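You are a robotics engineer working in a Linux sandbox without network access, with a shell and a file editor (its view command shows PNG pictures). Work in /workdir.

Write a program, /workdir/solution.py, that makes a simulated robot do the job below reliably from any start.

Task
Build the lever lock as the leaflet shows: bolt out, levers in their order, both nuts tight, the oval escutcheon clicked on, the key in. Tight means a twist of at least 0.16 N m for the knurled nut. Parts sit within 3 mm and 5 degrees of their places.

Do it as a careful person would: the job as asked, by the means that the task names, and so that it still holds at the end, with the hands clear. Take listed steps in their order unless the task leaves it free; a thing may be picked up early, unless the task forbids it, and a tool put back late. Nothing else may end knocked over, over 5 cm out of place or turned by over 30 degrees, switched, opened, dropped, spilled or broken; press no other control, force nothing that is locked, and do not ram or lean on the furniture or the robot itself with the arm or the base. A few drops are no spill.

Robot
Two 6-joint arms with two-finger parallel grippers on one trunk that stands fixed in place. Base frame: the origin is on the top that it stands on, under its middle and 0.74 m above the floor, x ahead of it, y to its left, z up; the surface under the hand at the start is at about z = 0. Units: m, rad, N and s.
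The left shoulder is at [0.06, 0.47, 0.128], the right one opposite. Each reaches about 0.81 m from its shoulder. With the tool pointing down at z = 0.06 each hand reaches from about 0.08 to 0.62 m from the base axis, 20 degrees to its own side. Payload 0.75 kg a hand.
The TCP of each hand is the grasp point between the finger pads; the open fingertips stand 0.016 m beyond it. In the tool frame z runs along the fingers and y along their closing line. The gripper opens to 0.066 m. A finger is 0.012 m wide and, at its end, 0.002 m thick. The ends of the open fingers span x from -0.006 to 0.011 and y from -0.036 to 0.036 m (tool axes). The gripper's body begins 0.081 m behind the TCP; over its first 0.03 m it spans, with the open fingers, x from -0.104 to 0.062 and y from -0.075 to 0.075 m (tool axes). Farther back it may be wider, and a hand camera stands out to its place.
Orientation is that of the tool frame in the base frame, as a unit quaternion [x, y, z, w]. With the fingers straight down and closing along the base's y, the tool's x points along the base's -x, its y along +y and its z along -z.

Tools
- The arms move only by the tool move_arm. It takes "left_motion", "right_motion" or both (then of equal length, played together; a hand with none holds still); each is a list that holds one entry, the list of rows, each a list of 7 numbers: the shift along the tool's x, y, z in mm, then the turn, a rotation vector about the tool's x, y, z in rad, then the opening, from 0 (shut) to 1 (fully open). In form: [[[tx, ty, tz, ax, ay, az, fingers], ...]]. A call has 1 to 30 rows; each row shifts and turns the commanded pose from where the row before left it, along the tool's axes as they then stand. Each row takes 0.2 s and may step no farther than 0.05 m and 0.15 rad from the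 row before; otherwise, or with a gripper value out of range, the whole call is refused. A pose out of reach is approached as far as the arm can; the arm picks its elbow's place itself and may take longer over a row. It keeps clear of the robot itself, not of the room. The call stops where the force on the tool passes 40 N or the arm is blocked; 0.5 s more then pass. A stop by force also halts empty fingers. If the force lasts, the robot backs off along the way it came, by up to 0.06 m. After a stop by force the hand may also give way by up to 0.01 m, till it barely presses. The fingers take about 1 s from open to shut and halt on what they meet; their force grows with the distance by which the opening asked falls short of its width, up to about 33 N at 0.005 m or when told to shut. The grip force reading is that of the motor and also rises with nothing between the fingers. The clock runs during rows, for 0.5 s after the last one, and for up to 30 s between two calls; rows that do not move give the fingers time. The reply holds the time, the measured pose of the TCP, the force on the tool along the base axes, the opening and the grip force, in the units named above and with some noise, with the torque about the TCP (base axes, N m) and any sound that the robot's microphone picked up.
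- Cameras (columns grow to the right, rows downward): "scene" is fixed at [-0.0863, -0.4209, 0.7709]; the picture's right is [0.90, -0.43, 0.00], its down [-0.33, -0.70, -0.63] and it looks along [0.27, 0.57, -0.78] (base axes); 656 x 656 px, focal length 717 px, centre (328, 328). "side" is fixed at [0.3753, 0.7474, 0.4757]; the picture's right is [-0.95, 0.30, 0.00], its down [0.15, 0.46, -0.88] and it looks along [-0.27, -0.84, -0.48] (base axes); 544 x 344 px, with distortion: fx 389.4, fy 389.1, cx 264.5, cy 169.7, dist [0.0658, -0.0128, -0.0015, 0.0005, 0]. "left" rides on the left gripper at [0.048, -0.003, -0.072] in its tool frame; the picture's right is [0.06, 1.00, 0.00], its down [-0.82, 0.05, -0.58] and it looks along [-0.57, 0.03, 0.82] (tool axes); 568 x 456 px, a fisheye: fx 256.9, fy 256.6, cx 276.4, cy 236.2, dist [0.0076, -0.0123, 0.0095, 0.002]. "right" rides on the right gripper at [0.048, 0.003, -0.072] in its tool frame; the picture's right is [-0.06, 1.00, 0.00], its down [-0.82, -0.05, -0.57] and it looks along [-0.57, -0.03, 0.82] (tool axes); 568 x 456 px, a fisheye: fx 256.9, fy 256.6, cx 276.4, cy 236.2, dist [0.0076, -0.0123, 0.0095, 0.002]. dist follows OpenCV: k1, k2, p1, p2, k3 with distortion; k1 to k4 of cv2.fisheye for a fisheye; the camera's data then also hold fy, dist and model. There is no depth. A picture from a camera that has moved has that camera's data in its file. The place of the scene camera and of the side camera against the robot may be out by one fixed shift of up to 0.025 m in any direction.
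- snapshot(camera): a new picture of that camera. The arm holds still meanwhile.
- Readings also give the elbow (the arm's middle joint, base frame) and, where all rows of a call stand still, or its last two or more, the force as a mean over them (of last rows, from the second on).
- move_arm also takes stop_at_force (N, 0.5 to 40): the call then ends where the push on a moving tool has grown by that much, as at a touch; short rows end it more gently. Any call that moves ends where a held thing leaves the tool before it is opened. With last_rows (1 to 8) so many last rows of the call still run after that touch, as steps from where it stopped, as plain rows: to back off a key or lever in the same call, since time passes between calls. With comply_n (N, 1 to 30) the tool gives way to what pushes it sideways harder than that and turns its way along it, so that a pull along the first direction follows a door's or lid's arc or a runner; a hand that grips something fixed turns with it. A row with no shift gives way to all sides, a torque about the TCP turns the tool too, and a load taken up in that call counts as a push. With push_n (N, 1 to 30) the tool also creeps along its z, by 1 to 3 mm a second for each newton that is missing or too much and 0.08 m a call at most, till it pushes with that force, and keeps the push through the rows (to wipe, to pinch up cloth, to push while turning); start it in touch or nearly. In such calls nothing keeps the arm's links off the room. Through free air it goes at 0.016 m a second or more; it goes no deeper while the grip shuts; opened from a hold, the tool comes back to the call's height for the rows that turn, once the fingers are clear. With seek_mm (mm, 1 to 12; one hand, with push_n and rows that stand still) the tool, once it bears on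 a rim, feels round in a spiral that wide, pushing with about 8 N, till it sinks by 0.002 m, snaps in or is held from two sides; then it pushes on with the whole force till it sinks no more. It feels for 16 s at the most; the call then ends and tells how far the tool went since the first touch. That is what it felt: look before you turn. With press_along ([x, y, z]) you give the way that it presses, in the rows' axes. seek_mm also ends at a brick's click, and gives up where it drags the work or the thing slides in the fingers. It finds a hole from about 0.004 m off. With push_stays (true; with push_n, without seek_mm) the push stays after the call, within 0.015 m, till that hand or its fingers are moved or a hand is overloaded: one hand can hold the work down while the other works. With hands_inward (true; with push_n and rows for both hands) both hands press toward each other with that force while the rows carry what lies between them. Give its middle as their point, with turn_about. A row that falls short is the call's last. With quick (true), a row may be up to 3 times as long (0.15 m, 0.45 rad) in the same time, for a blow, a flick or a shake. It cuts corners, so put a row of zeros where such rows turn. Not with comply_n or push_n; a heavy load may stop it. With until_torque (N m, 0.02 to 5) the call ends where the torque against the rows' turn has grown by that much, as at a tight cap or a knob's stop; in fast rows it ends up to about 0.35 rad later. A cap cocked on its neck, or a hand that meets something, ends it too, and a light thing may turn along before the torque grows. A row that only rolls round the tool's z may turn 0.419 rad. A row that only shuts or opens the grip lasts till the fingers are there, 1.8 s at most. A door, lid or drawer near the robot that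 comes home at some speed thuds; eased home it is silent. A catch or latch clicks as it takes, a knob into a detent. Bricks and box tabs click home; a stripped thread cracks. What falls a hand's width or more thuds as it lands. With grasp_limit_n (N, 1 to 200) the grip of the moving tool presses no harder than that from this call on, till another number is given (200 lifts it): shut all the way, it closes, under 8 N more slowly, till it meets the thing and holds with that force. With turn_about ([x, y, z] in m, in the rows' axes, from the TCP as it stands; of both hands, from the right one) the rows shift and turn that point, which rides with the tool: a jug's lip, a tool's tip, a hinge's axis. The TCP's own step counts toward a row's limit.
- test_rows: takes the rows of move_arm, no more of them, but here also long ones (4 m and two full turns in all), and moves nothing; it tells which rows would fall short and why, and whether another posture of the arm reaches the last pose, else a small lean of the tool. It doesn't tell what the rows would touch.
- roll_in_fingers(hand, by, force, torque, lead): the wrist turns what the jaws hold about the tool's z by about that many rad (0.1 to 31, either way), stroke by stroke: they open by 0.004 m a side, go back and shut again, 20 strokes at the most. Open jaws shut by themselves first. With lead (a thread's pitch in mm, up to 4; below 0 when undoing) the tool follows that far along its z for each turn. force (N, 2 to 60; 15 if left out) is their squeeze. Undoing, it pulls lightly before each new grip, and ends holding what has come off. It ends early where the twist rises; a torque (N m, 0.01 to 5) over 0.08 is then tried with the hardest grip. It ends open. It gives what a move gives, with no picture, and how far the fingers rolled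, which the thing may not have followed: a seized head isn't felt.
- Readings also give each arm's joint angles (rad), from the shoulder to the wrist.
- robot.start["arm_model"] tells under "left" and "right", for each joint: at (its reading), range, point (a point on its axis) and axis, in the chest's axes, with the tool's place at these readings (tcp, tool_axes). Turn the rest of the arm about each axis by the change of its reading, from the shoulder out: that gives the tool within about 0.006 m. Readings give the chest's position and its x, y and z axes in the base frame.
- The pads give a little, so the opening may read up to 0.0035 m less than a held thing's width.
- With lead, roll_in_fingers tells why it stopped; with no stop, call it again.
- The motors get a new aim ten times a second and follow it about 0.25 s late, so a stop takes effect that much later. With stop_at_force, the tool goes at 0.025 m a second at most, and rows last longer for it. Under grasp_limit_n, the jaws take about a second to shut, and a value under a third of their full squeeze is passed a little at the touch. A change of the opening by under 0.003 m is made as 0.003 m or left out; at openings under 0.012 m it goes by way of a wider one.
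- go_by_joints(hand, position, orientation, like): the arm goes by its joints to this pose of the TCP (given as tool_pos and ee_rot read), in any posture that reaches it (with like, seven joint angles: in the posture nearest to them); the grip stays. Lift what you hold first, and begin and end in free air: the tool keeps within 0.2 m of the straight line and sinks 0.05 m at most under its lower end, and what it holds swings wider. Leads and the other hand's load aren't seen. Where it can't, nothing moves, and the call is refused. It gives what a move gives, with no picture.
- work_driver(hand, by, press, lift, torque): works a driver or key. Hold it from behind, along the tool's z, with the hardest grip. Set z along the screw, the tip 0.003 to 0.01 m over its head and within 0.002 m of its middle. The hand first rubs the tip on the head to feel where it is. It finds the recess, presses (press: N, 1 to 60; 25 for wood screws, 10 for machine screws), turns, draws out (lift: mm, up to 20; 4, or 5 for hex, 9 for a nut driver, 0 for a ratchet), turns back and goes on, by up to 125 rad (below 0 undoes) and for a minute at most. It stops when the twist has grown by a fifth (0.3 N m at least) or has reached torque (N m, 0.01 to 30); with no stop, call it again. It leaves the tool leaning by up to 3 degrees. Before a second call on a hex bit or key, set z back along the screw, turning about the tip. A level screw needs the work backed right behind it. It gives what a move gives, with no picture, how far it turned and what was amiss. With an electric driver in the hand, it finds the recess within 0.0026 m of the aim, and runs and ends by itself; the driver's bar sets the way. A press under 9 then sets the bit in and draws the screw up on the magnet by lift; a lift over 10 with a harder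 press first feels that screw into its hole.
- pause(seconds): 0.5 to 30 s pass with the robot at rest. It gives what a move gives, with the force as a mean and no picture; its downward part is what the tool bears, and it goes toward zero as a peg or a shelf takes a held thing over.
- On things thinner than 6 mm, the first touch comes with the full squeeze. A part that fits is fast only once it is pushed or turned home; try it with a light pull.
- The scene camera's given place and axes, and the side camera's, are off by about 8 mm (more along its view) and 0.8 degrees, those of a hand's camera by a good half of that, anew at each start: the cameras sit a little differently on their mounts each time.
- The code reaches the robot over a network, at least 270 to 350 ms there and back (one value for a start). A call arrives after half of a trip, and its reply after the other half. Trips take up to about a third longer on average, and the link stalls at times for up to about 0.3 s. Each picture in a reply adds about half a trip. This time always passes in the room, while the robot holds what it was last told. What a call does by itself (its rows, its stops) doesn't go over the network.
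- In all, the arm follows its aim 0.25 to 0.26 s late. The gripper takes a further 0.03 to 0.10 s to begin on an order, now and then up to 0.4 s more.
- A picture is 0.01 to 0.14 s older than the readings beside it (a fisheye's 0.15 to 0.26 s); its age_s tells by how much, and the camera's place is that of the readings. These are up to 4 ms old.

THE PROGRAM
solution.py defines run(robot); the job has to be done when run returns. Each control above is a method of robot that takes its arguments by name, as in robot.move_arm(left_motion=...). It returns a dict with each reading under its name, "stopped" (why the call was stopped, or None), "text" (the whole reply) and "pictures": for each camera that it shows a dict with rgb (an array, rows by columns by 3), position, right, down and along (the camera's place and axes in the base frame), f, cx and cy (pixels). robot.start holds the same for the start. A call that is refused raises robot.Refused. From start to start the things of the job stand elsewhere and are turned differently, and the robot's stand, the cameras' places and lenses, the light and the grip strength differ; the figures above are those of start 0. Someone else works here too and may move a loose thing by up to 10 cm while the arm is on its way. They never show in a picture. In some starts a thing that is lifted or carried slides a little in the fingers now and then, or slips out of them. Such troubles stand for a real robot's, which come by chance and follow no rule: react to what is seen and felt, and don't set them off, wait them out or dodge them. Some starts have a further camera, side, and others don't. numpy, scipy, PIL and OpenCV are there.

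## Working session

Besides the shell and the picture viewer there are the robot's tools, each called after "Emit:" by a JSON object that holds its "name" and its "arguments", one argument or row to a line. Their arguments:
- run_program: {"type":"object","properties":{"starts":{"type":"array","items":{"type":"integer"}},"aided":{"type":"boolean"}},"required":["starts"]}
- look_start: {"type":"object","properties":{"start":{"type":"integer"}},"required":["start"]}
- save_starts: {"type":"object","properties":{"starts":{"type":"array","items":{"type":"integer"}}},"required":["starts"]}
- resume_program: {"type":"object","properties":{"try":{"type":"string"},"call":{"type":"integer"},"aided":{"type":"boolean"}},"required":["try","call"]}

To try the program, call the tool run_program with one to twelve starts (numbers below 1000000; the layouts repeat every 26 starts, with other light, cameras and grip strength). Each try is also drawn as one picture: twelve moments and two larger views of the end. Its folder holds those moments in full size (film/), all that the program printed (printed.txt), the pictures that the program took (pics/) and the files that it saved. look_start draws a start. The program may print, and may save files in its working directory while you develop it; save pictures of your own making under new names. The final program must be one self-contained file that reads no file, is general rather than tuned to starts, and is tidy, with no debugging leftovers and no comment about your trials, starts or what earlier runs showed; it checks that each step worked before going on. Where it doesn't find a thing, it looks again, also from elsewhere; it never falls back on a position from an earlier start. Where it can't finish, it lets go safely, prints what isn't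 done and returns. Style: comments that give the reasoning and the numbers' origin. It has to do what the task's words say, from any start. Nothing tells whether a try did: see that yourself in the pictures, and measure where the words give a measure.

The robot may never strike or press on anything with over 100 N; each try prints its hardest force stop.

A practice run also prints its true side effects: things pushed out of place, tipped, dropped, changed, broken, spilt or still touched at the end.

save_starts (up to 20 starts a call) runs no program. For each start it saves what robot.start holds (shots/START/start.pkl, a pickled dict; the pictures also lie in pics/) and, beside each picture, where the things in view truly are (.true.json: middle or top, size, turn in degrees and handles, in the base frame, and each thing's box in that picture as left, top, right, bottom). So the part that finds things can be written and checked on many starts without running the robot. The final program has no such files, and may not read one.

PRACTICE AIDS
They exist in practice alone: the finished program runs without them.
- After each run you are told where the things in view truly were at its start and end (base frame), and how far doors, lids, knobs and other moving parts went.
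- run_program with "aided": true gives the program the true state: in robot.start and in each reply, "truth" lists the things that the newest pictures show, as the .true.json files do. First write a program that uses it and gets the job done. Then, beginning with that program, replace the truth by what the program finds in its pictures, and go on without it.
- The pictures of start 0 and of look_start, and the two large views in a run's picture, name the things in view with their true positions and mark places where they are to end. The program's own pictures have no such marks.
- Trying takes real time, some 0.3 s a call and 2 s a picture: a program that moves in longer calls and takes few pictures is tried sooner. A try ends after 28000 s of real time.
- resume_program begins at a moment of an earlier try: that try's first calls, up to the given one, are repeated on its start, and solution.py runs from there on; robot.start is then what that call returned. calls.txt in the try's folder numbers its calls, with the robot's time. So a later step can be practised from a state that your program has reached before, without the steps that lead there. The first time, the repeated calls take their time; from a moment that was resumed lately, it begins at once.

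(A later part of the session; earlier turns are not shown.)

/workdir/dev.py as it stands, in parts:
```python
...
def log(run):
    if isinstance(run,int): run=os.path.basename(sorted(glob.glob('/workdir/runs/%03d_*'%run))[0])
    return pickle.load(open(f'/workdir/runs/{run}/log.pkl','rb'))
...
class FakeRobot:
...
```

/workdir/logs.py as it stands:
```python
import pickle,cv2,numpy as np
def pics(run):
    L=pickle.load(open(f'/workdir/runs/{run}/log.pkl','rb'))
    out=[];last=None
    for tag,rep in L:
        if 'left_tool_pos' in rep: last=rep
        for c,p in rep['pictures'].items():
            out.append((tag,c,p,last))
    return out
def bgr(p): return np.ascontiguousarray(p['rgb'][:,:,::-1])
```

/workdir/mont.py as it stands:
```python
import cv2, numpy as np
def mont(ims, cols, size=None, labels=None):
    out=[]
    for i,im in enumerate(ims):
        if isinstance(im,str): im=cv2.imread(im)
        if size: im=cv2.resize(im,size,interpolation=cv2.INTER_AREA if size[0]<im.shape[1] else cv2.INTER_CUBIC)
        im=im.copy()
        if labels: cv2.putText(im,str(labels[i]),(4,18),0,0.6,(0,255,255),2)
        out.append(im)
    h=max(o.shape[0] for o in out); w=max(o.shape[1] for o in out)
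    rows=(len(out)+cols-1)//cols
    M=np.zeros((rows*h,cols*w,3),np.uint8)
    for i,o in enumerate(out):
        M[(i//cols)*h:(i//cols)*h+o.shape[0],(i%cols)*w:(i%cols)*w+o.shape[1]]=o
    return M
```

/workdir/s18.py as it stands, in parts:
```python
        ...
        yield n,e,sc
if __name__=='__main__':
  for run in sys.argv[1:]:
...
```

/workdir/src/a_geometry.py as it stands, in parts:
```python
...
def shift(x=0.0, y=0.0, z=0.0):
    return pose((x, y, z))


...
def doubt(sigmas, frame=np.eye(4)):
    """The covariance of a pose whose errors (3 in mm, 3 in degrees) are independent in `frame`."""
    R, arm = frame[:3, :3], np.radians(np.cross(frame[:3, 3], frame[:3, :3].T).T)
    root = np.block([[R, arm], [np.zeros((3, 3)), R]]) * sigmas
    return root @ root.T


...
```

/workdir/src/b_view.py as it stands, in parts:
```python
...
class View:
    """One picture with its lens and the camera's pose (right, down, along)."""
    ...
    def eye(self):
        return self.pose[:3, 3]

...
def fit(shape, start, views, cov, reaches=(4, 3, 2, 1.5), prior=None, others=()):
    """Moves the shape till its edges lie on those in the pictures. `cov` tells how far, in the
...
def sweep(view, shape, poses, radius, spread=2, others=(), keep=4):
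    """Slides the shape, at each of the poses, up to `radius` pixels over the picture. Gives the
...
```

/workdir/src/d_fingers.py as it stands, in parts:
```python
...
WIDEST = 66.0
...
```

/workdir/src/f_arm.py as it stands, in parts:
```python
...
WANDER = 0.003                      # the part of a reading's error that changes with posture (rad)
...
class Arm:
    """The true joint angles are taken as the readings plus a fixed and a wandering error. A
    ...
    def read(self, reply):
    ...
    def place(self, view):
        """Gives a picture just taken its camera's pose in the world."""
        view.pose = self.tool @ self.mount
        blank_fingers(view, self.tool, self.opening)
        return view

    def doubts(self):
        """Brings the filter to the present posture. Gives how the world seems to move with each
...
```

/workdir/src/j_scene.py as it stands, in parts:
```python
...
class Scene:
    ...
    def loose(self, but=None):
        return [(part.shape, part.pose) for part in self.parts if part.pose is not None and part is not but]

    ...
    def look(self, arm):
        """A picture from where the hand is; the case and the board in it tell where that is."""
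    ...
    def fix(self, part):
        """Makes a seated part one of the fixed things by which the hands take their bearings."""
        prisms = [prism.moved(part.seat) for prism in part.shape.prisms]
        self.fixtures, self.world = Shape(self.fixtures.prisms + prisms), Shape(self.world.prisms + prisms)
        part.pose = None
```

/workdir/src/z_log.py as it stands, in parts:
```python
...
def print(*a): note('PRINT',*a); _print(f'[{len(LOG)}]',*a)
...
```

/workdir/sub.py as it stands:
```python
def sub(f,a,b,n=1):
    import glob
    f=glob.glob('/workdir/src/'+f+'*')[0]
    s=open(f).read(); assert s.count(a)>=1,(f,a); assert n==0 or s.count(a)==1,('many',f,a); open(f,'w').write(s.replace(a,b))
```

```bash
cd /workdir; cat src/z_log.py dev.py; cat ex/full.py; cat src/d_fingers.py
```

```text
import pickle,time,traceback,resource
np.set_printoptions(precision=2, suppress=True, linewidth=170)
LOG=[]; NOTES=[]; CTX={'tag':'','t0':time.time()}
def note(*a):
    s=' '.join(str(x) for x in a); NOTES.append(f"[{len(LOG)}] "+s)
_print=print
def print(*a): note('PRINT',*a); _print(f'[{len(LOG)}]',*a)
class Spy:
    def __init__(s,r): s.r=r; s.start=r.start; s.Refused=r.Refused; s.n=0; CTX['truth']=r.start.get('truth')
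    def __getattr__(s,k):
        f=getattr(s.r,k)
        def call(**a):
            t=time.time()
            if t-CTX['t0']>CTX.get('budget',6000): raise RuntimeError('budget')
            rep=f(**a); s.n+=1
            e={kk:v for kk,v in rep.items() if kk!='pictures'}
            e['pictures']={c:{**p,'rgb':cv2.imencode('.png',p['rgb'])[1]} for c,p in rep['pictures'].items()}
            LOG.append(dict(kind=k,args=a,rep=e,tag=CTX['tag'],t0=t-CTX['t0'],t1=time.time()-CTX['t0']))
            if k=='snapshot': CTX['truth']=rep.get('truth')
            if rep.get('stopped'): note('STOPPED',k,rep['stopped'])
            if rep.get('heard'): note('HEARD',rep['heard'])
            if k=='roll_in_fingers': note('rolled',rep.get('fingers rolled'),rep.get('strokes'))
            if 'push_n' in a: note('push',a['push_n'],rep['left_tool_pos'],rep['left_mean force'])
            return rep
        return call
def true_of(part):
    n={'bolt':'lock bolt','cap':'lock cap','nut':'knurled nut','escutcheon':'oval escutcheon','key':'six-lever key'}.get(part.name,part.name.replace(' lever','-tipped lever'))
    T=[t for t in (CTX['truth'] or []) if t['name']==n]
    if not T or 'C' not in CTX: return None
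    for t in CTX['truth']:
        if t['name']=='lever lock case': CTX['C']=np.r_[np.array(t['centre'][:2])*1000,12]; CTX['Cy']=wrap(t['yaw']+90)
    a=CTX.get('Cy',0); a=a if abs(a)<20 else 0
    return [(turn(Z,-a)[:3,:3]@(np.array(t['centre'])*1000-CTX['C']),wrap(t['yaw']+90-a),t['tilt']) for t in T]
def tr(part,T):
    ts=true_of(part)
    if not ts or T is None: return ''
    m=carry(T,part.shape.middle); t=min(ts,key=lambda t:np.linalg.norm(t[0]-m))
    return f"| err {np.round(m-t[0],1)} yaw {wrap(yaw_of(T)-t[1]):.1f} tilt {tilt_of(T):.1f}/{t[2]}"
def where(part): return 'None' if part.pose is None else f'{np.round(part.middle,1)} y{yaw_of(part.pose):.0f} t{tilt_of(part.pose):.0f}'
def hook(cls,name,after,before=None):
    f=getattr(cls,name) if isinstance(cls,type) else cls[name]
    def g(*a,**k):
        if before: before(*a,**k)
        r=f(*a,**k)
        if after: after(r,*a,**k)
        return r
    if isinstance(cls,type): setattr(cls,name,g)
    else: cls[name]=g
G=globals()
def _look(view,scene,arm):
    LOG[-1].update(cam=view.pose.copy(),tool=arm.tool,opening=arm.opening,hand=arm.hand,mount=arm.mount,q=arm.q.copy(),parts=[None if p.pose is None else p.pose.copy() for p in scene.parts],fits=[],leaflet=scene.leaflet,state=arm.state.copy(),hold=arm.hold if arm.held else None)
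hook(Scene,'look',_look); hook(Scene,'find_case',_look)
_learn=Arm.learn
def learn(arm,view,world):
    T=arm.tool; _learn(arm,view,world); note(f'  world {world.support:.2f} n{world.count:.0f} jump',as_step(inverse(T)@arm.tool))
Arm.learn=learn
def keep(scene,part,T,s):
    for e in LOG[::-1]:
        if 'fits' in e: e['fits'].append((scene.parts.index(part),T.copy(),s)); break
def _track(f,scene,part,view,guess,*a,**k):
    keep(scene,part,f.pose,f.support)
    note(f'  track {part.name} {f.support:.2f} n{f.count:.0f} d',as_step(inverse(guess)@f.pose),tr(part,f.pose))
hook(Scene,'track',_track)
_fit=fit
def fit(*a,**k):
    f=_fit(*a,**k); CTX.setdefault('fits',[]).append(f); del CTX['fits'][:-20]; return f
def _hand(r,scene,arm):
    p=arm.held; f=[f for f in CTX['fits'] if f.pose is p.pose][0]; keep(scene,p,p.pose,f.support)
    note(f'  hand {p.name} {f.support:.2f} n{f.count:.0f}','SLID' if arm.anchor is not CTX['anchor'] else '','d',as_step(inverse(CTX['hold'])@arm.hold),'seat',as_step(inverse(p.seat)@p.pose),tr(p,p.pose))
hook(G,'check_hand',_hand,lambda scene,arm:CTX.update(hold=arm.hold,anchor=arm.anchor))
def _examine(fs,part,spot,F,*a):
    note(f'  examine {part.name} at',np.round(spot),len(F),[(float(round(f.rating,2)),int(tilt_of(f.pose))) for f in fs[:4]],tr(part,fs[0].pose if fs else None))
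hook(G,'examine',_examine)
hook(G,'search',lambda r,scene,part,*a:note('search',part.name,where(part)))
hook(G,'inspect',lambda r,scene,part:(note('inspect',part.name,r,where(part)),r and keep(scene,part,part.pose,1)))
_rate=rate
def rate(*a):
    f=_rate(*a); CTX['rating']=f.rating; return f
hook(G,'check_place',lambda r,scene,arm,part,first:first and note(f'  rating {CTX["rating"]:.2f}'))
hook(G,'plan',lambda t,scene,part:note('take None') if t is None else note('take',t.arm.hand,f'{t.cost:.1f} lean {lean_of(part.pose@t.alike@t.hold):.0f}',as_step(t.hold),t.opening,None if t.put is None else as_step(t.put),f'{time.time()-CTX["tp"]:.1f}s'),lambda *a:CTX.update(tp=time.time()))
hook(G,'seating',None)
for _n in ('pick','set_down','lead_in','wiggle','check_seat','screw_down','click_on','put_away','find'): hook(G,_n,None,lambda *a,_n=_n,**k:note('--',_n))
def _assemble(scene,part):
    CTX['tag']=part.name; note('=====',part.name,int(time.time()-CTX['t0']),'s')
    if len(LOG): open('notes.txt','w').write('\n'.join(NOTES)+'\n')
hook(G,'assemble',None,_assemble)
_follow=Arm.follow
def follow(arm,path,*a,**k):
    q0=arm.q.copy(); s0=arm.slack.copy(); r=_follow(arm,path,*a,**k); T=arm.tool_at(path[-1]); A=arm.tool
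    LOG[-1].update(q0=q0,goal=np.array(path[-1]),q1=arm.q.copy(),band=arm.band.copy(),slack0=s0,touching=k.get('touching',False),hand=arm.hand)
    note(f'move {gap(arm.tool_at(q0),T)[0]:.1f} miss',A[:3,3]-T[:3,3],f'{gap(A,T)[1]:.2f}deg F',LOG[-1]['rep'][arm.hand+'_wrist_force'],f'open {arm.opening:.1f}'); return r
Arm.follow=follow
hook(Arm,'grip',lambda r,arm,o:note('grip',round(o,1),f'-> {arm.opening:.1f}',LOG[-1]['rep'][arm.hand+'_finger_force']))
hook(Arm,'press',lambda r,arm,n:note('push',n,arm.tool[:3,3],LOG[-1]['rep'].get('left_mean force')))
work=run
def run(robot):
    spy=Spy(robot); t=CTX['t0']=time.time()
    C=[t for t in robot.start.get('truth') or [] if t['name']=='lever lock case']
    if C: CTX['C']=np.r_[np.array(C[0]['centre'][:2])*1000,12]
    try: work(spy)
    except Exception as e: note(traceback.format_exc()); _print('budget' if str(e)=='budget' else traceback.format_exc()[-700:])
    finally:
        pickle.dump(LOG,open('log.pkl','wb')); open('notes.txt','w').write('\n'.join(NOTES)+'\n'); _print('calls',len(LOG),'secs',int(time.time()-t),'MB',resource.getrusage(0).ru_maxrss//1024)
import pickle,glob,sys,os
_src=sorted(glob.glob('/workdir/src/[a-y]_*.py'))
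for _f in _src: exec(compile(open(_f).read(),_f,'exec'))
from mont import mont
from logs import pics,bgr
np.set_printoptions(precision=2, suppress=True, linewidth=170)
def rect(v,T,x0,x1,y0,y1,sc=8,grid=10):
    """top view of plane z=0 of frame T; picture up = +x, left = +y"""
    xs=np.arange(x1,x0,-1/sc); ys=np.arange(y1,y0,-1/sc)
    P=np.stack([*np.meshgrid(xs,ys,indexing='ij'),np.zeros((len(xs),len(ys)))],-1)
    im=v.sample(v.rgb,v.project(carry(T,P)),cv2.INTER_CUBIC)
    im=np.ascontiguousarray(np.clip(im,0,255).astype(np.uint8)[:,:,::-1])
    if grid:
        o=im.copy()
        for x in np.arange(np.ceil(x0/grid)*grid,x1,grid):
            r=int(round((x1-x)*sc)); cv2.line(o,(0,r),(im.shape[1],r),(0,0,255),1); cv2.putText(im,str(int(x)),(0,r-2),0,0.45,(255,255,0),1)
        for y in np.arange(np.ceil(y0/grid)*grid,y1,grid):
            c=int(round((y1-y)*sc)); cv2.line(o,(c,0),(c,im.shape[0]),(0,0,255),1); cv2.putText(im,str(int(y)),(c+2,12),0,0.45,(255,255,0),1)
        im=cv2.addWeighted(im,0.7,o,0.3,0)
    return im
def overlay(v,items,sc=3,crop=None,rot=True,pad=15):
    im=cv2.resize(np.clip(v.rgb,0,255).astype(np.uint8)[:,:,::-1],None,fx=sc,fy=sc,interpolation=cv2.INTER_CUBIC)
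    allp=[]
    cols=[(0,0,255),(255,0,255),(0,255,0),(255,255,0),(0,255,255)]
    for k,(sh,T) in enumerate(items):
        s=sh.seen_from(carry(inverse(T),v.eye))
        uv=v.project(carry(T,sh.points[s]))
        if k==0: allp=uv
        for u in uv: cv2.circle(im,tuple(int(round(c*4)) for c in np.clip((u+0.5)*sc-0.5,-1e4,1e4)),4,cols[k%5],-1,cv2.LINE_AA,2)
    if crop is True:
        lo=np.maximum(allp.min(0)-pad,0);hi=allp.max(0)+pad; crop=(lo[0],lo[1],hi[0],hi[1])
    if crop is not None:
        x0,y0,x1,y1=[int(c*sc) for c in crop]; im=im[y0:y1,x0:x1]
    return cv2.rotate(im,cv2.ROTATE_180) if rot else im
def zoom(v,crop,sc=4,grid=20):
    x0,y0,x1,y1=crop
    im=cv2.resize(np.clip(v.rgb[y0:y1,x0:x1],0,255).astype(np.uint8)[:,:,::-1],None,fx=sc,fy=sc,interpolation=cv2.INTER_CUBIC)
    for x in range(-(-x0//grid)*grid,x1,grid):
        c=int((x-x0+0.5)*sc); cv2.putText(im,str(x),(c+2,12),0,0.45,(255,255,0),1)
        for y in range(-(-y0//grid)*grid,y1,grid):
            r=int((y-y0+0.5)*sc); cv2.drawMarker(im,(c,r),(0,0,255),cv2.MARKER_CROSS,7)
    for y in range(-(-y0//grid)*grid,y1,grid):
        cv2.putText(im,str(y),(0,int((y-y0+0.5)*sc)-2),0,0.45,(255,255,0),1)
    return im
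def dark_mask(v,th=62):
    """crude finger mask for offline work"""
    g=cv2.GaussianBlur(v.rgb,(0,0),1.0)
    m=((g.max(2)<th)&((g[...,1]-g[...,0])<4)).astype(np.uint8)
    m=cv2.morphologyEx(m,cv2.MORPH_OPEN,np.ones((5,5),np.uint8))
    n,l=cv2.connectedComponents(m)
    keep=set(l[:,0])|set(l[:,-1])|set(l[-1]); keep.discard(0)
    return np.isin(l,list(keep))
def common_mask(V,th=0.85):
    med=np.percentile(np.array([v.rgb.max(2) for v in V]),75,axis=0)
    m=(med<75).astype(np.uint8)
    m=cv2.dilate(m,np.ones((7,7),np.uint8))
    for v in V: v.free[m>0]=0
def bundle(make,params,free,obs,rounds=(2,1.5,1.5),fixpose=False,verbose=True,psig=3.0,slack=None,skip=()):
    """make(params,counts)->Shape ; obs: list of [view,T,others]; refines params[free] and each T"""
    p0=dict(params); params=dict(params); glare=np.zeros(len(obs)); T0=[o[1].copy() for o in obs]
    for reach in rounds:
        S=make(params,None)
        dS=[]
        for k in free:
            q=dict(params); q[k]+=0.02; dS.append((make(q,S.counts).points-S.points)/0.02)
        dS=np.array(dS).reshape(len(free),len(S.points),3)
        tr=[]
        for v,T,oth in obs:
            idx,px,n,w=v.outline(S,T,oth); off,f,sg=v.trace(px,n,reach)
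            tr.append((idx,n,(px*n).sum(1)+off,w*f,sg))
        dp=np.zeros(len(free)); N=len(free)+7*len(obs)
        for it in range(5):
            H=np.zeros((N,N)); g=np.zeros(N); rms=[]
            pts=S.points+np.tensordot(dp,dS,1)
            for j,(o,(idx,n,aim,w,sg)) in enumerate(zip(obs,tr)):
                v,T,_=o; P=pts[idx]; at=v.project(carry(T,P))
                ac=np.stack([((v.project(carry(T,P+0.05*a))-at)*n).sum(1) for a in (X,Y,Z)],1)/0.05
                J=np.c_[(dS[:,idx]*ac).sum(2).T,ac,np.radians(np.cross(P,ac)),-sg]
                r=aim-(at*n).sum(1)+glare[j]*sg
                ww=w/(1+(r/(0.3*reach+0.1))**2)**2
                ii=np.r_[np.arange(len(free)),len(free)+7*j+np.arange(7)]
                H[np.ix_(ii,ii)]+=J.T@(J*ww[:,None]); g[ii]+=J.T@(ww*r)
                sl=np.r_[[1e-3]*6 if fixpose else (slack if slack is not None else [50]*6),0.4]
                jj=ii[-7:]; H[jj,jj]+=1/sl**2; g[jj]-=np.r_[as_step(inverse(T0[j])@T),glare[j]]/sl**2
                rms.append(np.sqrt((ww*r*r).sum()/max(ww.sum(),1e-6)))
            for i,k in enumerate(free):
                H[i,i]+=1/psig**2; g[i]-=(params[k]+dp[i]-p0[k])/psig**2
            st=np.linalg.solve(H,g); dp+=st[:len(free)]
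            for j,o in enumerate(obs):
                s=st[len(free)+7*j:][:7]; o[1]=o[1]@as_pose(s[:6]); glare[j]+=s[6]
        for i,k in enumerate(free): params[k]+=dp[i]
    sg=np.sqrt(np.diag(np.linalg.inv(H)))
    if verbose:
        print(' '.join(f"{k}={params[k]:.2f}({sg[i]:.2f})" for i,k in enumerate(free)))
        print('rms',np.array(rms),'glare',glare)
    return params
def tool(rep,h='left'): return pose(1000*np.array(rep[h+'_tool_pos']),Rotation.from_quat(rep[h+'_ee_rot']).as_matrix())
def joints(rep,h='left'): return np.array(rep[h+'_joint angles'])[MOVING]
def startof(s): return pickle.load(open(f'/workdir/shots/{s}/start.pkl','rb'))
def plot(series,size=(560,380),title=''):
    """series: list of (x,y) arrays"""
    im=np.full((size[1],size[0],3),255,np.uint8); xs=np.concatenate([s[0] for s in series]); ys=np.concatenate([s[1] for s in series])
    x0,x1,y0,y1=xs.min(),xs.max(),np.nanmin(ys),np.nanmax(ys); x1+=1e-9; y1+=1e-9
    f=lambda x,y:(int(45+(x-x0)/(x1-x0)*(size[0]-55)),int(size[1]-25-(y-y0)/(y1-y0)*(size[1]-50)))
    def ticks(a,b):
        st=10**np.floor(np.log10((b-a)/4)); st*=[m for m in (1,2,5,10) if (b-a)/st/m<9][0]; return np.arange(np.ceil(a/st)*st,b,st)
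    for t in ticks(x0,x1): cv2.line(im,f(t,y0),f(t,y1),(220,220,220)); cv2.putText(im,'%g'%round(t,6),(f(t,y0)[0]-10,size[1]-8),0,.4,(0,0,0))
    for t in ticks(y0,y1): cv2.line(im,f(x0,t),f(x1,t),(220,220,220)); cv2.putText(im,'%g'%round(t,6),(2,f(x0,t)[1]+4),0,.4,(0,0,0))
    for k,(x,y) in enumerate(series):
        c=[(200,0,0),(0,0,220),(0,150,0),(180,0,180),(0,150,200),(0,0,0)][k%6]
        for i in range(len(x)):
            cv2.circle(im,f(x[i],y[i]),2,c,-1)
            if i: cv2.line(im,f(x[i-1],y[i-1]),f(x[i],y[i]),c,1,cv2.LINE_AA)
    cv2.putText(im,title,(50,15),0,.5,(0,0,0)); return im
def handviews(run,hand=None,pick=None):
    """calibrated views: returns list of (tag,hand,view,last,mount); view.pose = read tool @ true mount"""
    P=pics(run); M={}; out=[]
    for c in ('left','right'):
        Q=[p for p in P if p[1]==c and p[3][c+'_opening']>0.045]
        fs=[]
        for tag,_,p,last in Q[::max(1,len(Q)//4)]:
            v=View(p); f=find_fingers(v,tool(last,c),last[c+'_opening']*1000); fs.append((f.support,inverse(f.pose)@v.pose))
        if fs: M[c]=max(fs,key=lambda x:x[0])[1]
    for i,(tag,c,p,last) in enumerate(P):
        if c not in M or (hand and c!=hand) or (pick is not None and i not in pick): continue
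        v=View(p); v.given=v.pose; T=tool(last,c); v.pose=T@M[c]; blank_fingers(v,T,last[c+'_opening']*1000)
        out.append((tag,c,v,last,M[c]))
    return out
def log(run):
    if isinstance(run,int): run=os.path.basename(sorted(glob.glob('/workdir/runs/%03d_*'%run))[0])
    return pickle.load(open(f'/workdir/runs/{run}/log.pkl','rb'))
def viewof(e):
    (c,p),=e['rep']['pictures'].items()
    v=View({**p,'rgb':cv2.imdecode(p['rgb'],1)})
    if 'cam' in e: v.pose=e['cam'].copy(); blank_fingers(v,e['tool'],e['opening'])
    return v
def img(v,sc=1): return cv2.rotate(cv2.resize(v.rgb.astype(np.uint8)[:,:,::-1],None,fx=sc,fy=sc,interpolation=cv2.INTER_CUBIC),cv2.ROTATE_180)
KIT=kit(); WORLD=Shape(fixture_prisms()+board_prisms())
def show(e,sc=2,crop=None,world=False):
    v=viewof(e); items=[(KIT[i].shape,T) for i,T,s in e.get('fits',[])]
    if world or not items: items.append((WORLD,np.eye(4)))
    return overlay(v,items,sc,crop,pad=40)
def views(run): return [(e,viewof(e)) for e in log(run) if 'cam' in e]
NAMES={'bolt':'lock bolt','cap':'lock cap','nut':'knurled nut','escutcheon':'oval escutcheon','key':'six-lever key'}
def tname(n): return NAMES.get(n,n.replace(' lever','-tipped lever'))
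def truths(L):
    """name -> list of (centre in world, yaw, tilt), first seen in the log"""
    T={}
    for e in L:
        for t in e['rep'].get('truth') or []:
            l=T.setdefault(t['name'],[])
            if (t['name']=='knurled nut' and all(np.linalg.norm(np.array(t['centre'])-u['centre'])>0.01 for u in l)) or not l: l.append(t)
    C=np.r_[np.array(T['lever lock case'][0]['centre'][:2])*1000,12]
    return {n:[(np.array(t['centre'])*1000-C,wrap(t['yaw']+90),t.get('tilt',0)) for t in l] for n,l in T.items()}
def crop_at(v,P,r=30,size=240):
    u=v.project(P); d=np.linalg.norm(P-v.eye); k=r*257/d
    if not v.is_free(u[None])[0]: return None
    M=np.array([[-2*k/size,0,u[0]+k],[0,-2*k/size,u[1]+k]])
    return cv2.warpAffine(v.rgb.astype(np.uint8)[:,:,::-1].copy(),M,(size,size),flags=cv2.INTER_CUBIC|cv2.WARP_INVERSE_MAP)
RUNS=[f'013_start{s}' for s in range(6)]+[f'014_start{s}' for s in (6,13,15,18,19,20,21,28,29,30)]
class FakeRobot:
    def __init__(s,n): s.start=startof(n if os.path.exists(f'/workdir/shots/{n}') else n%26)
def offline(run):
    L=log(run); n=int(run.split('start')[1]); sc=Scene(FakeRobot(n)); V=[(e,viewof(e)) for e in L if 'cam' in e]
    for a in sc.arms:
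        E=[e for e,v in V if e['hand']==a.hand]
        if E: e=E[0]; a.mount=e['mount']; a.state[:3]=0; 
    C=np.array((211,80,12) if n%26 in (0,1,6,10,11,13,20,22,23,24) else (261,130,12))
    for a in sc.arms: a.state[:3]=-C
    return sc,V,truths(L)
def state_at(run,n,L=None):
    """the Scene as it was at call number n (1-based, as in the notes)"""
    L=L or log(run); s=int(run.split('start')[1]); sc=Scene(FakeRobot(s))
    for e in L[:n]:
        if 'cam' in e:
            a=sc.left if e['hand']=='left' else sc.right
            a.mount=e['mount']; a.state=e['state'].copy(); a.q_seen=e['q'].copy(); sc.leaflet=e['leaflet']
            for p,T in zip(sc.parts,e['parts']): p.pose=None if T is None else T.copy()
            for i,T,_ in e['fits']: sc.parts[i].pose=T.copy()
        if 'left_tool_pos' in e['rep']:
            for a in sc.arms: a.read(e['rep'])
    return sc
def work(robot):
    scene = Scene(robot); survey(scene); bad=[]
    for part in scene.parts:
        ok=assemble(scene, part)
        if not ok:
            bad.append(part.name)
            for arm in scene.arms: put_away(scene, arm)
        if part.name=='cap':
            if not ok: break
            scene.fix(part)
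    for arm in scene.arms:
        put_away(scene, arm); scene.park(arm)
    print('BAD',bad)

# --------------------------------------------------------------------------------------
# The fingers, in the tool frame. Measured in hand pictures taken at several openings: each is
# a triangular frame whose inner face leans in by 1 in 10, so that the tips meet first.
# --------------------------------------------------------------------------------------

TIP = 16.0                          # the tips stand this far beyond the TCP
PAD = 3.15                          # x of the middle of the 10 mm wide tips
WIDEST = 66.0


def on_finger(x, z, thickness=0.0):
    return (x, 0.1 * (TIP - z) + thickness, z)


def bulge(angles, thickness):
    return [on_finger(16.3 + 11.2 * np.cos(a), -49.7 + 11.2 * np.sin(a), thickness) for a in np.radians(angles)]


# The edges of a finger that its own camera sees against the background.
FINGER_EDGES = [[on_finger(-1.8, TIP), on_finger(8.1, TIP)],
                [on_finger(-1.8, TIP), on_finger(-25.1, -50)],
                [on_finger(8.1, TIP, 1.55), on_finger(17.84, -32, 18.46)],
                bulge(range(-20, 51, 10), 18.85),
                [on_finger(-15, -55.5), on_finger(16, -55.5)]]
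# Convex pieces that make up a finger: the tip, the middle and the root.
FINGER_PIECES = [[on_finger(x, z, t) for z, xs, thick in sections for x in xs for t in (0, thick)] for sections in (
    [(TIP, (-1.8, 8.1), 1.6), (-36, (-20.2, 18.7), 19)],
    [(-36, (-20.2, 18.7), 19), (-42, (-22.3, 24.7), 19), (-47, (-24, 27.4), 19), (-54, (-26, 27.4), 19),
     (-60, (-24, 21), 19)],
    [(-60, (-19, 19), 19), (-78, (-19, 19), 19)])]


def both_fingers(points, opening):
    return [np.asarray(points) * (1, side, 1) + (0, side * opening / 2, 0) for side in (1, -1)]


def finger_points():
    points = []
    for z in (16, 14, 12, 9, 6, 2, -3, -9, -16, -25, -36, -47, -60):
        back, thick = TIP - z, min(1.6 + 0.35 * (TIP - z), 19)
        for x in np.linspace(-1.8 - 0.35 * back, 8.1 + 0.2 * back + 8 * (z < -40), 5):
            points += [on_finger(x, z, t) for t in (0, thick / 2, thick)]
    return np.array(points)


FINGER = finger_points()
# The rest of the hand, as the other hand's camera shows it: the fingers' rail, the camera on
# its stalk, the block that stands out opposite to it, and the wrist.
BODY = np.vstack([grid(np.linspace(-32, 32, 6), np.linspace(-75, 75, 13), [-76, -112]),
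                  grid([40, 52], [-8, 8], [-68]), grid([62], [-8, 8], [-78, -90]),
                  *(grid([x], [-24, -8, 8, 24], [z]) for x, z in
                    [(-46, -115), (-60, -108), (-75, -101), (-90, -96), (-104, -101), (-114, -124)]),
                  grid([-36, 0, 36], [-36, 0, 36], [-135, -170, -205, -240])])
# The robot keeps the fingers and this much of the body away from its own shoulder, whose two
# round steps are (radius, height). These are the sizes at which test_rows begins to refuse a pose.
GUARDED = BODY[BODY[:, 0] > -80]
SHOULDER = [(114, 84), (90, 134)]


def along_all_edges(corners, steps=5):
    """Points on all lines between the corners: a fisheye bends a convex body's edges."""
    corners = np.asarray(corners, float)
    parts = np.linspace(0, 1, steps + 1)[:, None, None, None]
    return (corners * parts + corners[:, None] * (1 - parts)).reshape(-1, 3)


def blank_fingers(view, tool, opening, margin=2):
    """Marks what the fingers cover in a hand picture as not to be seen."""
    covered = np.zeros_like(view.free)
    for piece in FINGER_PIECES:
        for points in both_fingers(along_all_edges(piece), opening):
            pixels = view.project(carry(tool, points)).astype(np.float32)
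            cv2.fillConvexPoly(covered, np.round(16 * cv2.convexHull(pixels)).astype(np.int32), 1, shift=4)
    view.free[cv2.dilate(covered, cv2.getStructuringElement(cv2.MORPH_ELLIPSE, (2 * margin + 1,) * 2)) > 0] = 0


def find_fingers(view, tool, opening):
    """Where the tool truly is for this camera, from the outline of its dark, open fingers."""
    lines = [(a, b, -side * Y) for edge in FINGER_EDGES
             for side, points in zip((1, -1), both_fingers(edge, opening)) for a, b in zip(points, points[1:])]
    shape = Shape([], lines, spacing=1.5)
    index, pixels, normals, _ = view.outline(shape, tool)
    # Of many shifts, take the one where it is darkest just inside the outline and lightest outside.
    cores = both_fingers(on_finger(0, -25, 6), opening)
    inward = view.project(carry(tool, np.where(shape.points[index, 1:2] > 0, *cores))) - pixels
    normals *= np.sign((normals * inward).sum(1))[:, None]
    light = np.log(cv2.GaussianBlur(view.rgb.max(2), (0, 0), 2) + 10)
    steps = np.arange(-12, 12.1, 1.5)
    shifts = np.stack(np.meshgrid(steps, steps, steps), -1).reshape(-1, 3)
    at = view.project(carry(tool, shape.points[index[::2]] + shifts[:, None]))
    contrast = view.sample(light, at - 4 * normals[::2]) - view.sample(light, at + 4 * normals[::2])
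    best = shifts[(np.clip(contrast, -0.7, 0.7) * view.is_free(at)).mean(1).argmax()]
    # Only the edge at the fingers' root tells their distance, so the fit starts from several.
    cov = doubt((5, 5, 5, 0.7, 0.7, 0.7))
    first = fit(shape, tool @ pose(best), [view], cov, (6, 4, 3))
    return max((fit(shape, first.pose @ shift(-0.1 * z, 0, z), [view], cov, (6, 4, 3, 2, 1.5), tool)
                for z in np.arange(-4, 4.1, 0.8)), key=lambda found: found.support)
```

```bash
cd /workdir; nproc; free -g | head -2; python3 - <<'E'
from sub import sub
sub('j_','''        found = fit(self.world, np.eye(4), [view], arm.doubts()[1], (6, 4, 3, 2, 1.5), others=self.loose())
        if found.support > 0.4:
''','''        others, cov = self.loose(), arm.doubts()[1]
        found = fit(self.world, np.eye(4), [view], cov, (6, 4, 3, 2, 1.5), others=others)
        if found.support < 0.7 and found.count > 40:
            # The board can slide, and a fit can lock on to the wrong side of a wall: look farther afield.
            starts = sweep(view, self.world, [shift(z=z) for z in (-4, 0, 4)], 16, others=others, keep=3)
            wide = arm.doubts(UPSET)[1]
            rival = max((fit(self.world, T, [view], wide, prior=np.eye(4), others=others) for _, T in starts),
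                        key=lambda f: f.support, default=found)
            if rival.support > found.support + 0.04 + 6 / found.count:
                arm.cov, found = arm.cov + UPSET, rival
        if found.support > 0.4 + 4 / max(found.count, 1):
''')
sub('f_','''    def doubts(self):
''','''    def doubts(self, extra=0):
''')
sub('f_','H @ self.cov @ H.T + doubt','H @ (self.cov + extra) @ H.T + doubt')
sub('f_','''changes with posture (rad)
''','''changes with posture (rad)
UPSET = np.diag(np.r_[3, 3, 1, [0.006] * 6, [WANDER] * 6] ** 2)     # added doubt when the board is not where expected
''')
sub('f_','self.fingers / WIDEST].tolist()','min(self.fingers / WIDEST, 1)].tolist()')
E
cat > s19.py <<'E'
from dev import *
import time
def replay(run,upto=10**9,verbose=True):
    L=log(run); s=int(run.split('start')[1]); sc=Scene(FakeRobot(s)); fixed=False; out=[]; seen=set()
    for n,e in enumerate(L[:upto],1):
        if 'left_tool_pos' in e['rep']:
            for a in sc.arms: a.read(e['rep'])
        if 'cam' not in e: continue
        a=sc.left if e['hand']=='left' else sc.right
        for p,T in zip(sc.parts,e['parts']): p.pose=None if T is None else T.copy()
        if not fixed and e['tag'] in('nut','escutcheon','key'): sc.fix(sc.parts[9]); fixed=True
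        sc.leaflet=e['leaflet']; a.q=e['q'].copy(); a.opening=e['opening']
        (c,p),=e['rep']['pictures'].items(); v=View({**p,'rgb':cv2.imdecode(p['rgb'],1)})
        if a.hand not in seen:
            seen.add(a.hand); a.mount=e['mount']; a.state=e['state'].copy(); a.q_seen=a.q
            a.place(v); f=fit(sc.world,np.eye(4),[v],a.doubts()[1],(2,1.5)); a.learn(v,f); continue
        a.snapshot=lambda:v
        c0=a.cov[0,0]; T0=a.tool; R={}
        def learn(view,w,a=a): R['w']=w; R['up']=a.cov[0,0]>c0+1; Arm.learn(a,view,w)
        a.learn=learn
        sc.look(a)
        f=fit(sc.world,np.eye(4),[v],doubt((.1,.1,.1,.05,.05,.05)),(1.5,),others=sc.loose())
        d=(a.tool-e['tool'])[:3,3]
        out.append((n,f.count,f.support,R.get('up',False),np.linalg.norm(d)))
        if verbose and R.get('up'): print(run,n,e['tag'],f'UP n{f.count:.0f} {f.support:.2f} jump',(a.tool-T0)[:3,3],'vs log',d,flush=True)
    S=np.array(out,float)
    print(run,len(S),'ups',int(S[:,3].sum()),[(lo,np.round(np.percentile(S[(S[:,1]>=lo)&(S[:,1]<hi),2],[5,25,50]),2)) for lo,hi in((10,40),(40,100),(100,250),(250,2000))],flush=True)
    return S
if __name__=='__main__':
    for run in sys.argv[1:]: replay(run)
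E
for s in 33 39 44 55; do OMP_NUM_THREADS=1 python3 s19.py 021_start$s > o_$s 2>&1 & done; wait; cat o_33 o_39 o_44 o_55 | cut -c1-200
```

```text
2
               total        used        free      shared  buff/cache   available
Mem:               3           0           3           0           0           3
021_start33 34 spring comb UP n492 0.65 jump [ 1.23  0.11 -3.49] vs log [ 1.94  0.03 -3.36]
021_start33 99 spring comb UP n358 0.73 jump [-2.78  0.09  0.69] vs log [-2.61 -0.25  1.53]
021_start33 110 spring comb UP n484 0.72 jump [ 1.53  0.89 -1.82] vs log [-0.58  0.94 -3.01]
021_start33 342 green lever UP n363 0.69 jump [0.05 1.42 0.46] vs log [ 0.36 -0.45 -0.55]
021_start33 413 cap UP n54 0.43 jump [0.78 2.95 1.23] vs log [0.3  2.47 0.99]
021_start33 420 nut UP n138 0.78 jump [-1.28 -0.96 -0.59] vs log [ 1.76 -0.26 -1.63]
021_start33 432 nut UP n400 0.56 jump [0.39 1.07 0.76] vs log [ 0.13  0.07 -0.02]
021_start33 489 nut UP n615 0.60 jump [-0.83 -0.59 -2.83] vs log [ 0.2  -1.2  -1.96]
021_start33 501 nut UP n364 0.53 jump [1.54 0.62 2.  ] vs log [ 0.46  0.26 -0.83]
021_start33 527 nut UP n386 0.56 jump [ 0.65 -1.31 -0.28] vs log [ 0.22 -0.54 -0.65]
021_start33 184 ups 10 [(10, array([0.32, 0.37, 0.41])), (40, array([0.5 , 0.6 , 0.71])), (100, array([0.61, 0.64, 0.69])), (250, array([0.54, 0.6 , 0.68]))]
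021_start39 20 spring comb UP n371 0.77 jump [ 1.8   0.01 -0.24] vs log [2.42 0.46 0.01]
021_start39 150 ward block UP n610 0.66 jump [ 3.21 -1.22  1.63] vs log [ 2.69  0.94 -0.14]
021_start39 339 green lever UP n278 0.72 jump [0.11 1.5  0.21] vs log [ 0.41 -0.35 -0.3 ]
021_start39 345 green lever UP n106 0.76 jump [-0.38  1.59 -0.8 ] vs log [ 0.41 -0.33 -0.03]
021_start39 454 nut UP n351 0.56 jump [ 0.26 -0.23 -1.95] vs log [ 0.23 -0.45 -2.16]
021_start39 527 nut UP n292 0.65 jump [-0.39  2.36 -0.46] vs log [0.21 0.26 0.37]
021_start39 234 ups 6 [(10, array([0.42, 0.45, 0.6 ])), (40, array([0.51, 0.6 , 0.69])), (100, array([0.63, 0.64, 0.69])), (250, array([0.55, 0.58, 0.66]))]
021_start44 15  UP n463 0.76 jump [-1.58 -4.07  1.72] vs log [-1.04 -3.55 -0.32]
021_start44 17  UP n305 0.77 jump [ 3.73 -0.18  1.17] vs log [ 4.96 -1.64  2.17]
021_start44 480 cap UP n54 0.53 jump [-0.12 -0.78 -0.87] vs log [ 0.02 -0.55 -0.78]
021_start44 558 nut UP n352 0.50 jump [-2.12  0.61  0.31] vs log [-0.48  0.49  1.12]
021_start44 581 nut UP n305 0.61 jump [0.92 1.27 1.06] vs log [ 0.27  1.11 -0.01]
021_start44 617 nut UP n459 0.52 jump [-1.79 -0.16 -0.59] vs log [-0.97  0.02  0.23]
021_start44 260 ups 6 [(10, array([0.5 , 0.56, 0.62])), (40, array([0.52, 0.62, 0.68])), (100, array([0.6 , 0.64, 0.69])), (250, array([0.53, 0.6 , 0.65]))]
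021_start55 17  UP n252 0.86 jump [ 5.76 -0.03  1.61] vs log [ 4.05 -0.31  1.36]
021_start55 94 bolt UP n247 0.79 jump [-0.27 -2.04  0.12] vs log [-0.32 -1.33 -0.28]
021_start55 111 bolt UP n522 0.73 jump [ 0.48 -0.1  -1.63] vs log [-0.25  0.91 -0.21]
021_start55 116 bolt UP n198 0.69 jump [ 1.53 -1.61 -1.35] vs log [ 0.46 -1.08 -1.6 ]
021_start55 179 bolt UP n306 0.75 jump [ 0.74 -0.1  -0.41] vs log [ 0.22 -0.18 -0.04]
021_start55 317 green lever UP n173 0.58 jump [4.06 0.7  6.21] vs log [4.99 0.93 6.69]
021_start55 334 purple lever UP n69 0.69 jump [ 0.03 -0.1  -5.37] vs log [4.04 0.35 0.71]
021_start55 123 ups 7 [(10, array([0.8 , 0.82, 0.85])), (40, array([0.63, 0.73, 0.78])), (100, array([0.59, 0.6 , 0.69])), (250, array([0.59, 0.69, 0.73]))]
```

```bash
cd /workdir; python3 - <<'E'
from sub import sub
sub('j_','if rival.support > found.support + 0.04 + 6 / found.count:','if rival.support > max(found.support + 0.04, 0.46) + 6 / found.count:')
E
cat sec.sh; ./sec.sh 021_start56 325 425 'world' 170 | head -110
```

```text
#!/bin/bash
# sec.sh run from to [grep -v pattern]
awk -v a=$2 -v b=$3 '{n=substr($1,2,length($1)-2)+0; if (n>=a && n<=b) print}' runs/$1/notes.txt | grep -v "${4:-world}" | sed 's/  */ /g' | cut -c1-${5:-170}
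[325] move 118.1 miss [-0.37 0.4 0.54] 0.21deg F [0.1, -2.8, -2.2] open 39.3
[327] move 49.4 miss [-0.64 -0.8 0.81] 0.32deg F [1.0, -1.1, -2.8] open 39.3
[328] hand cap 0.74 n379 d [ 0. -0.01 0.01 -0.05 0.01 0.01] seat [-0.56 -0.54 21.75 -0.16 -0.1 -0.1 ] | err [0.4 0.5 1.3] yaw -0.1 tilt 0.2/0
[329] move 5.7 miss [-0.51 -0.09 3.19] 0.48deg F [-0.5, -0.8, -2.1] open 39.3
[330] move 3.2 miss [-0.2 1.02 2.69] 0.23deg F [-0.7, 2.1, -2.1] open 39.3
[331] move 2.9 miss [-0.3 0.92 1.38] 0.04deg F [-0.2, 1.1, -2.3] open 39.3
[332] move 1.7 miss [-0.3 0.51 -0.33] 0.10deg F [-0.2, -0.3, -1.6] open 39.3
[333] hand cap 0.71 n379 d [-0.01 0.01 -0. 0. 0.03 -0.01] seat [-0.31 0.43 15.58 0.08 0.05 -0.08] | err [-0.3 0.4 1.1] yaw -0.1 tilt 0.1/0
[334] move 9.6 miss [ 0.05 -0.23 0.86] 0.32deg F [-0.7, 0.3, -1.8] open 39.3
[335] hand cap 0.72 n378 d [ 0.08 -0.02 -0.03 -0.05 -0.42 0.05] seat [ 0.34 -0.49 7.13 -0.24 -0.3 0.02] | err [ 0.3 -0.5 1.6] yaw 0.0 tilt 0.4/1
[336] move 7.0 miss [ 0.29 -0.13 1.24] 0.27deg F [-0.1, 0.3, -0.5] open 39.3
[337] hand cap 0.70 n375 d [ 0.01 -0.02 0.02 -0.02 -0.01 0.01] seat [ 0.06 -0.19 1.29 -0.23 0.07 0.02] | err [ 0.1 -0.2 0.8] yaw 0.0 tilt 0.2/0
[338] grip 52 -> 52.2 0.0
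[339] move 35.0 miss [ 0.46 0.92 -1.1 ] 0.40deg F [0.2, -0.2, -1.4] open 52.2
[340] grip 66.0 -> 66.0 0.1
[340] -- check_seat
[341] track cap 0.72 n439 d [-0.12 -0.19 1.16 -0.36 0.13 0.04] | err [-0.1 -0.1 1.7] yaw 0.0 tilt 0.4/0
[341] ===== nut 1387 s
[341] -- find
[342] move 296.1 miss [ 1.24 -0.64 -3.32] 0.31deg F [1.7, -5.3, 0.7] open 66.0
[343] examine nut at [ 160. -267. -4.] 1 [(1.17, 179), (1.16, 179), (1.08, 0), (1.07, 0)] | err [0.7 0.5 0.3] yaw -140.9 tilt 179.8/180
[346] move 571.1 miss [-2.36 1.4 -2.16] 1.47deg F [0.1, 1.0, 1.1] open 66.0
[347] move 343.0 miss [-0.09 -3.71 -5.07] 1.30deg F [-2.3, -1.9, -0.9] open 66.0
[348] examine nut at [ 160. -267. -4.] 2 [(0.84, 179), (0.83, 179), (0.7, 0), (0.69, 0)] | err [ 1.1 0.1 -1.8] yaw -154.4 tilt 179.6/180
[348] inspect nut True [ 161.1 -265.9 -6.8] y-179 t180
[348] take None
[348] PRINT Trouble: no way to take the nut
[348] -- put_away
[348] -- put_away
[349] grip 70.0 -> 66.0 0.0
[350] move 16.1 miss [-0.13 -0.19 -7.19] 0.41deg F [1.9, 2.4, 0.6] open 66.0
[350] -- find
[351] move 339.2 miss [-1.05 0.22 1.24] 1.09deg F [0.3, 0.8, 0.6] open 66.0
[354] move 570.8 miss [ 4.33 2.57 -8.61] 1.21deg F [1.4, -3.5, 0.8] open 66.0
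[355] examine nut at [ 161. -266. -7.] 1 [(1.14, 179), (1.1, 179), (1.04, 0), (1.04, 0)] | err [ 0.7 -0.2 0.5] yaw 176.8 tilt 179.7/180
[358] move 570.3 miss [-2.19 0.47 -2.35] 1.12deg F [0.9, -0.9, 0.2] open 66.0
[359] move 346.7 miss [-0.17 -4.08 -3.22] 0.93deg F [-2.8, -1.9, -0.8] open 66.0
[360] examine nut at [ 161. -266. -7.] 2 [(0.91, 179), (0.9, 179), (0.73, 0), (0.71, 0)] | err [ 0.9 -0.4 -0.8] yaw -115.7 tilt 179.7/180
[360] inspect nut True [ 160.9 -266.4 -5.8] y180 t180
[360] take right 2.5 lean 37 [ -5.41 0. -5.13 -57.86 0. -170.45] 39.4 [ -17. -150. 11.7 0. 90. 0. ] 8.3s
[360] -- pick
[362] move 3.8 miss [-0.21 1.13 -0.86] 0.36deg F [-0.4, -0.8, -0.1] open 39.0
[363] track nut 0.74 n103 d [ 1.01 -2.13 -0.08 0.06 0.82 -0.19] | err [-1.1 -1.7 -0.7] yaw -83.0 tilt 179.2/180
[363] rating 0.97
[364] move 30.7 miss [-0. 0.06 0.87] 0.12deg F [-1.7, -1.8, 0.5] open 39.0
[365] track nut 0.73 n90 d [ 0.35 0.46 -0.24 -0.02 0.43 -0.02] | err [-1.3 -1.1 -0.5] yaw -96.7 tilt 179.6/180
[366] move 12.9 miss [ 0.27 -0.23 0.05] 0.30deg F [-1.7, -1.0, 1.7] open 38.7
[367] grip 0 -> 23.1 22.7
[368] STOPPED move_arm stopped in row 7 (right hand): the held thing left the tool; the commanded pose is now the measured one
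[368] move 20.0 miss [-0.64 -1.48 -6.67] 1.09deg F [0.3, 0.1, -1.7] open 0.0
[368] PRINT Trouble: the right hand was stopped
[368] -- put_away
[368] -- put_away
[369] grip 4.0 -> 3.9 0.0
[370] move 49.9 miss [-0.56 -0.11 -6.62] 0.49deg F [3.4, 3.0, -0.1] open 3.9
[370] -- find
[372] move 334.7 miss [-1. -0.42 2.8 ] 1.32deg F [0.9, 0.2, 0.9] open 3.9
[375] move 571.1 miss [ 2.33 2.69 -9.91] 1.18deg F [0.7, -0.5, 0.4] open 66.0
[376] examine nut at [ 159. -268. -5.] 1 [(1.14, 179), (1.14, 179), (1.09, 0), (1.06, 0)] 
[379] move 571.1 miss [-1.44 1.9 -1.65] 1.15deg F [-0.3, 0.1, 0.0] open 66.0
[380] move 344.9 miss [-0.63 -3.32 -2.99] 0.56deg F [-0.3, -0.1, -0.7] open 66.0
[381] examine nut at [ 159. -268. -5.] 2 [(0.88, 179), (0.88, 179), (0.71, 0), (0.71, 0)] 
[381] inspect nut True [ 155. -264.1 -5.7] y90 t180
[381] take right 2.5 lean 37 [-10.41 -0. -1.21 -0. 37.5 0. ] 39.4 [ -12. -105. 11.7 0. 90. 0. ] 5.8s
[381] -- pick
[382] move 8.7 miss [-0.24 0.33 -1.46] 0.37deg F [0.1, -0.6, -0.7] open 39.9
[383] track nut 0.78 n113 d [ 1.26 -1.05 -0.32 0.13 -0.11 0.95] 
[383] rating 0.91
[384] move 31.2 miss [0.97 1.16 1.01] 0.27deg F [1.0, 0.2, 0.2] open 39.9
[385] track nut 0.75 n113 d [-0.22 -0.08 0.47 0.15 0.22 0.13] 
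[386] move 12.8 miss [0.7 0.93 0.44] 0.16deg F [1.3, 0.5, 0.3] open 39.9
[387] move 1.2 miss [-0.28 -0.26 -0.14] 0.27deg F [-0.3, 0.6, 0.8] open 39.9
[388] grip 0 -> 22.5 22.9
[389] move 20.0 miss [-2.33 -1.24 -5.95] 0.74deg F [1.2, 0.8, -0.4] open 22.5
[390] hand nut 0.69 n95 d [ 0.09 0.05 -0.26 -0.07 -0.89 -0.19] seat [ 109.51 -315.03 -10.54 -77.1 -161.24 0.59] | err [-0.7 -0. -1.5] yaw -16.0 tilt 178.7/179
[390] -- set_down
[392] move 241.1 miss [1.7 0.88 1.05] 1.33deg F [-0.3, -0.8, -0.1] open 22.5
[393] hand nut 0.60 n96 d [-0.08 -0.02 0.14 0.04 -0.08 -0.02] seat [ -51.24 -153.13 -0.2 -0.25 88.79 -0.24] | err [-1.2 -1.1 -0.1] yaw 169.7 tilt 88.8/88
[394] move 8.3 miss [ 1.08 -0.78 0.16] 0.35deg F [-0.5, -2.3, 0.2] open 22.5
[395] move 6.3 miss [0.92 0.53 0.76] 0.10deg F [0.3, 1.9, 1.1] open 22.5
[396] grip 33.4 -> 33.6 0.0
[397] move 35.0 miss [ 0.42 -1.04 -5.97] 0.82deg F [0.1, 1.8, -0.5] open 33.6
[398] grip 66.0 -> 65.7 0.0
[398] -- find
[400] move 483.4 miss [-1.82 -1.22 -3.52] 1.69deg F [-0.3, -0.3, -1.0] open 65.7
[401] move 431.9 miss [ 3.03 3.42 -5.77] 1.17deg F [-0.2, -0.8, -0.4] open 66.0
[402] examine nut at [ -5. -105. 12.] 1 [(0.77, 89), (0.77, 89), (0.69, 90), (0.48, 179)] | err [-0. 0.1 0.6] yaw 179.5 tilt 89.7/90
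[404] move 9.6 miss [-2.07 1.03 -5.97] 1.10deg F [0.4, 1.4, -1.5] open 66.0
[405] examine nut at [ -5. -105. 12.] 2 [(0.8, 89), (0.8, 89), (0.8, 89), (0.39, 0)] | err [ 0.1 -0.1 0.1] yaw -179.7 tilt 89.4/90
[405] inspect nut True [ -2.9 -101.1 11.1] y0 t90
[405] take left 1.8 lean 38 [ -12.23 0. 14.91 -161.44 0. -79.61] 39.4 [ -10. -150. 0. 0. 0. 0.] 2.6s
[405] -- pick
[408] move 5.2 miss [ 1.88 -3.15 3.77] 0.79deg F [1.3, -2.8, 0.4] open 39.0
[409] track nut 0.83 n79 d [-0.46 -0.43 0.51 -0.94 0.65 -0.03] | err [ 0.6 -0.4 0.5] yaw -178.8 tilt 90.7/90
[409] rating 1.14
[410] move 36.9 miss [ 0.08 -0.17 1.71] 0.45deg F [-0.8, 1.0, 0.4] open 39.0
[411] track nut 0.74 n81 d [ 0.32 0.64 0.06 0.3 0.1 -0.05] | err [0.7 0.2 0.1] yaw -179.1 tilt 90.1/90
[412] move 13.6 miss [-0.11 -0.49 0.46] 0.05deg F [-0.9, 1.7, 0.2] open 39.0
[413] grip 0 -> 21.3 22.8
[414] move 20.0 miss [-0.77 1.68 -8.72] 1.00deg F [-0.1, -0.9, -2.5] open 21.3
[415] hand nut 0.69 n62 d [ 0.19 0.04 0.33 0.01 0.26 -0.19] seat [ -51.32 -148.27 -1.79 0.08 90.87 1.05] | err [ 0.7 -0.2 0.1] yaw -176.7 tilt 90.9/91
[415] -- set_down
[417] move 58.0 miss [ 0.96 -0.51 6.3 ] 0.72deg F [-0.3, 0.2, -0.3] open 21.3
[418] hand nut 0.80 n62 d [ 0.11 0. -0.7 0.05 2.53 0.13] seat [ -49.85 -199.59 -7.29 -0.74 1.96 0.33] | err [0.4 0.5 0.7] yaw 112.3 tilt 2.1/2
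[419] move 13.3 miss [2.22 1.04 1.61] 0.36deg F [0.0, -0.5, -0.3] open 21.3
[420] move 2.9 miss [ 0.08 0.01 -0.19] 0.15deg F [-0.9, 1.6, -0.4] open 21.3
[420] PRINT Trouble: out of the left arm's reach
[420] -- put_away
[421] move 38.2 miss [ 0.05 1.08 -7.29] 1.06deg F [-0.9, -0.3, -2.0] open 21.3
[422] hand nut 0.76 n62 d [ 0.04 0. -0.07 -0.03 -0.11 -0.07] seat [ -50.78 -197.81 11.13 1.1 -0.47 -0.09] | err [0.2 0.1 1.1] yaw 112.9 tilt 1.2/1
```

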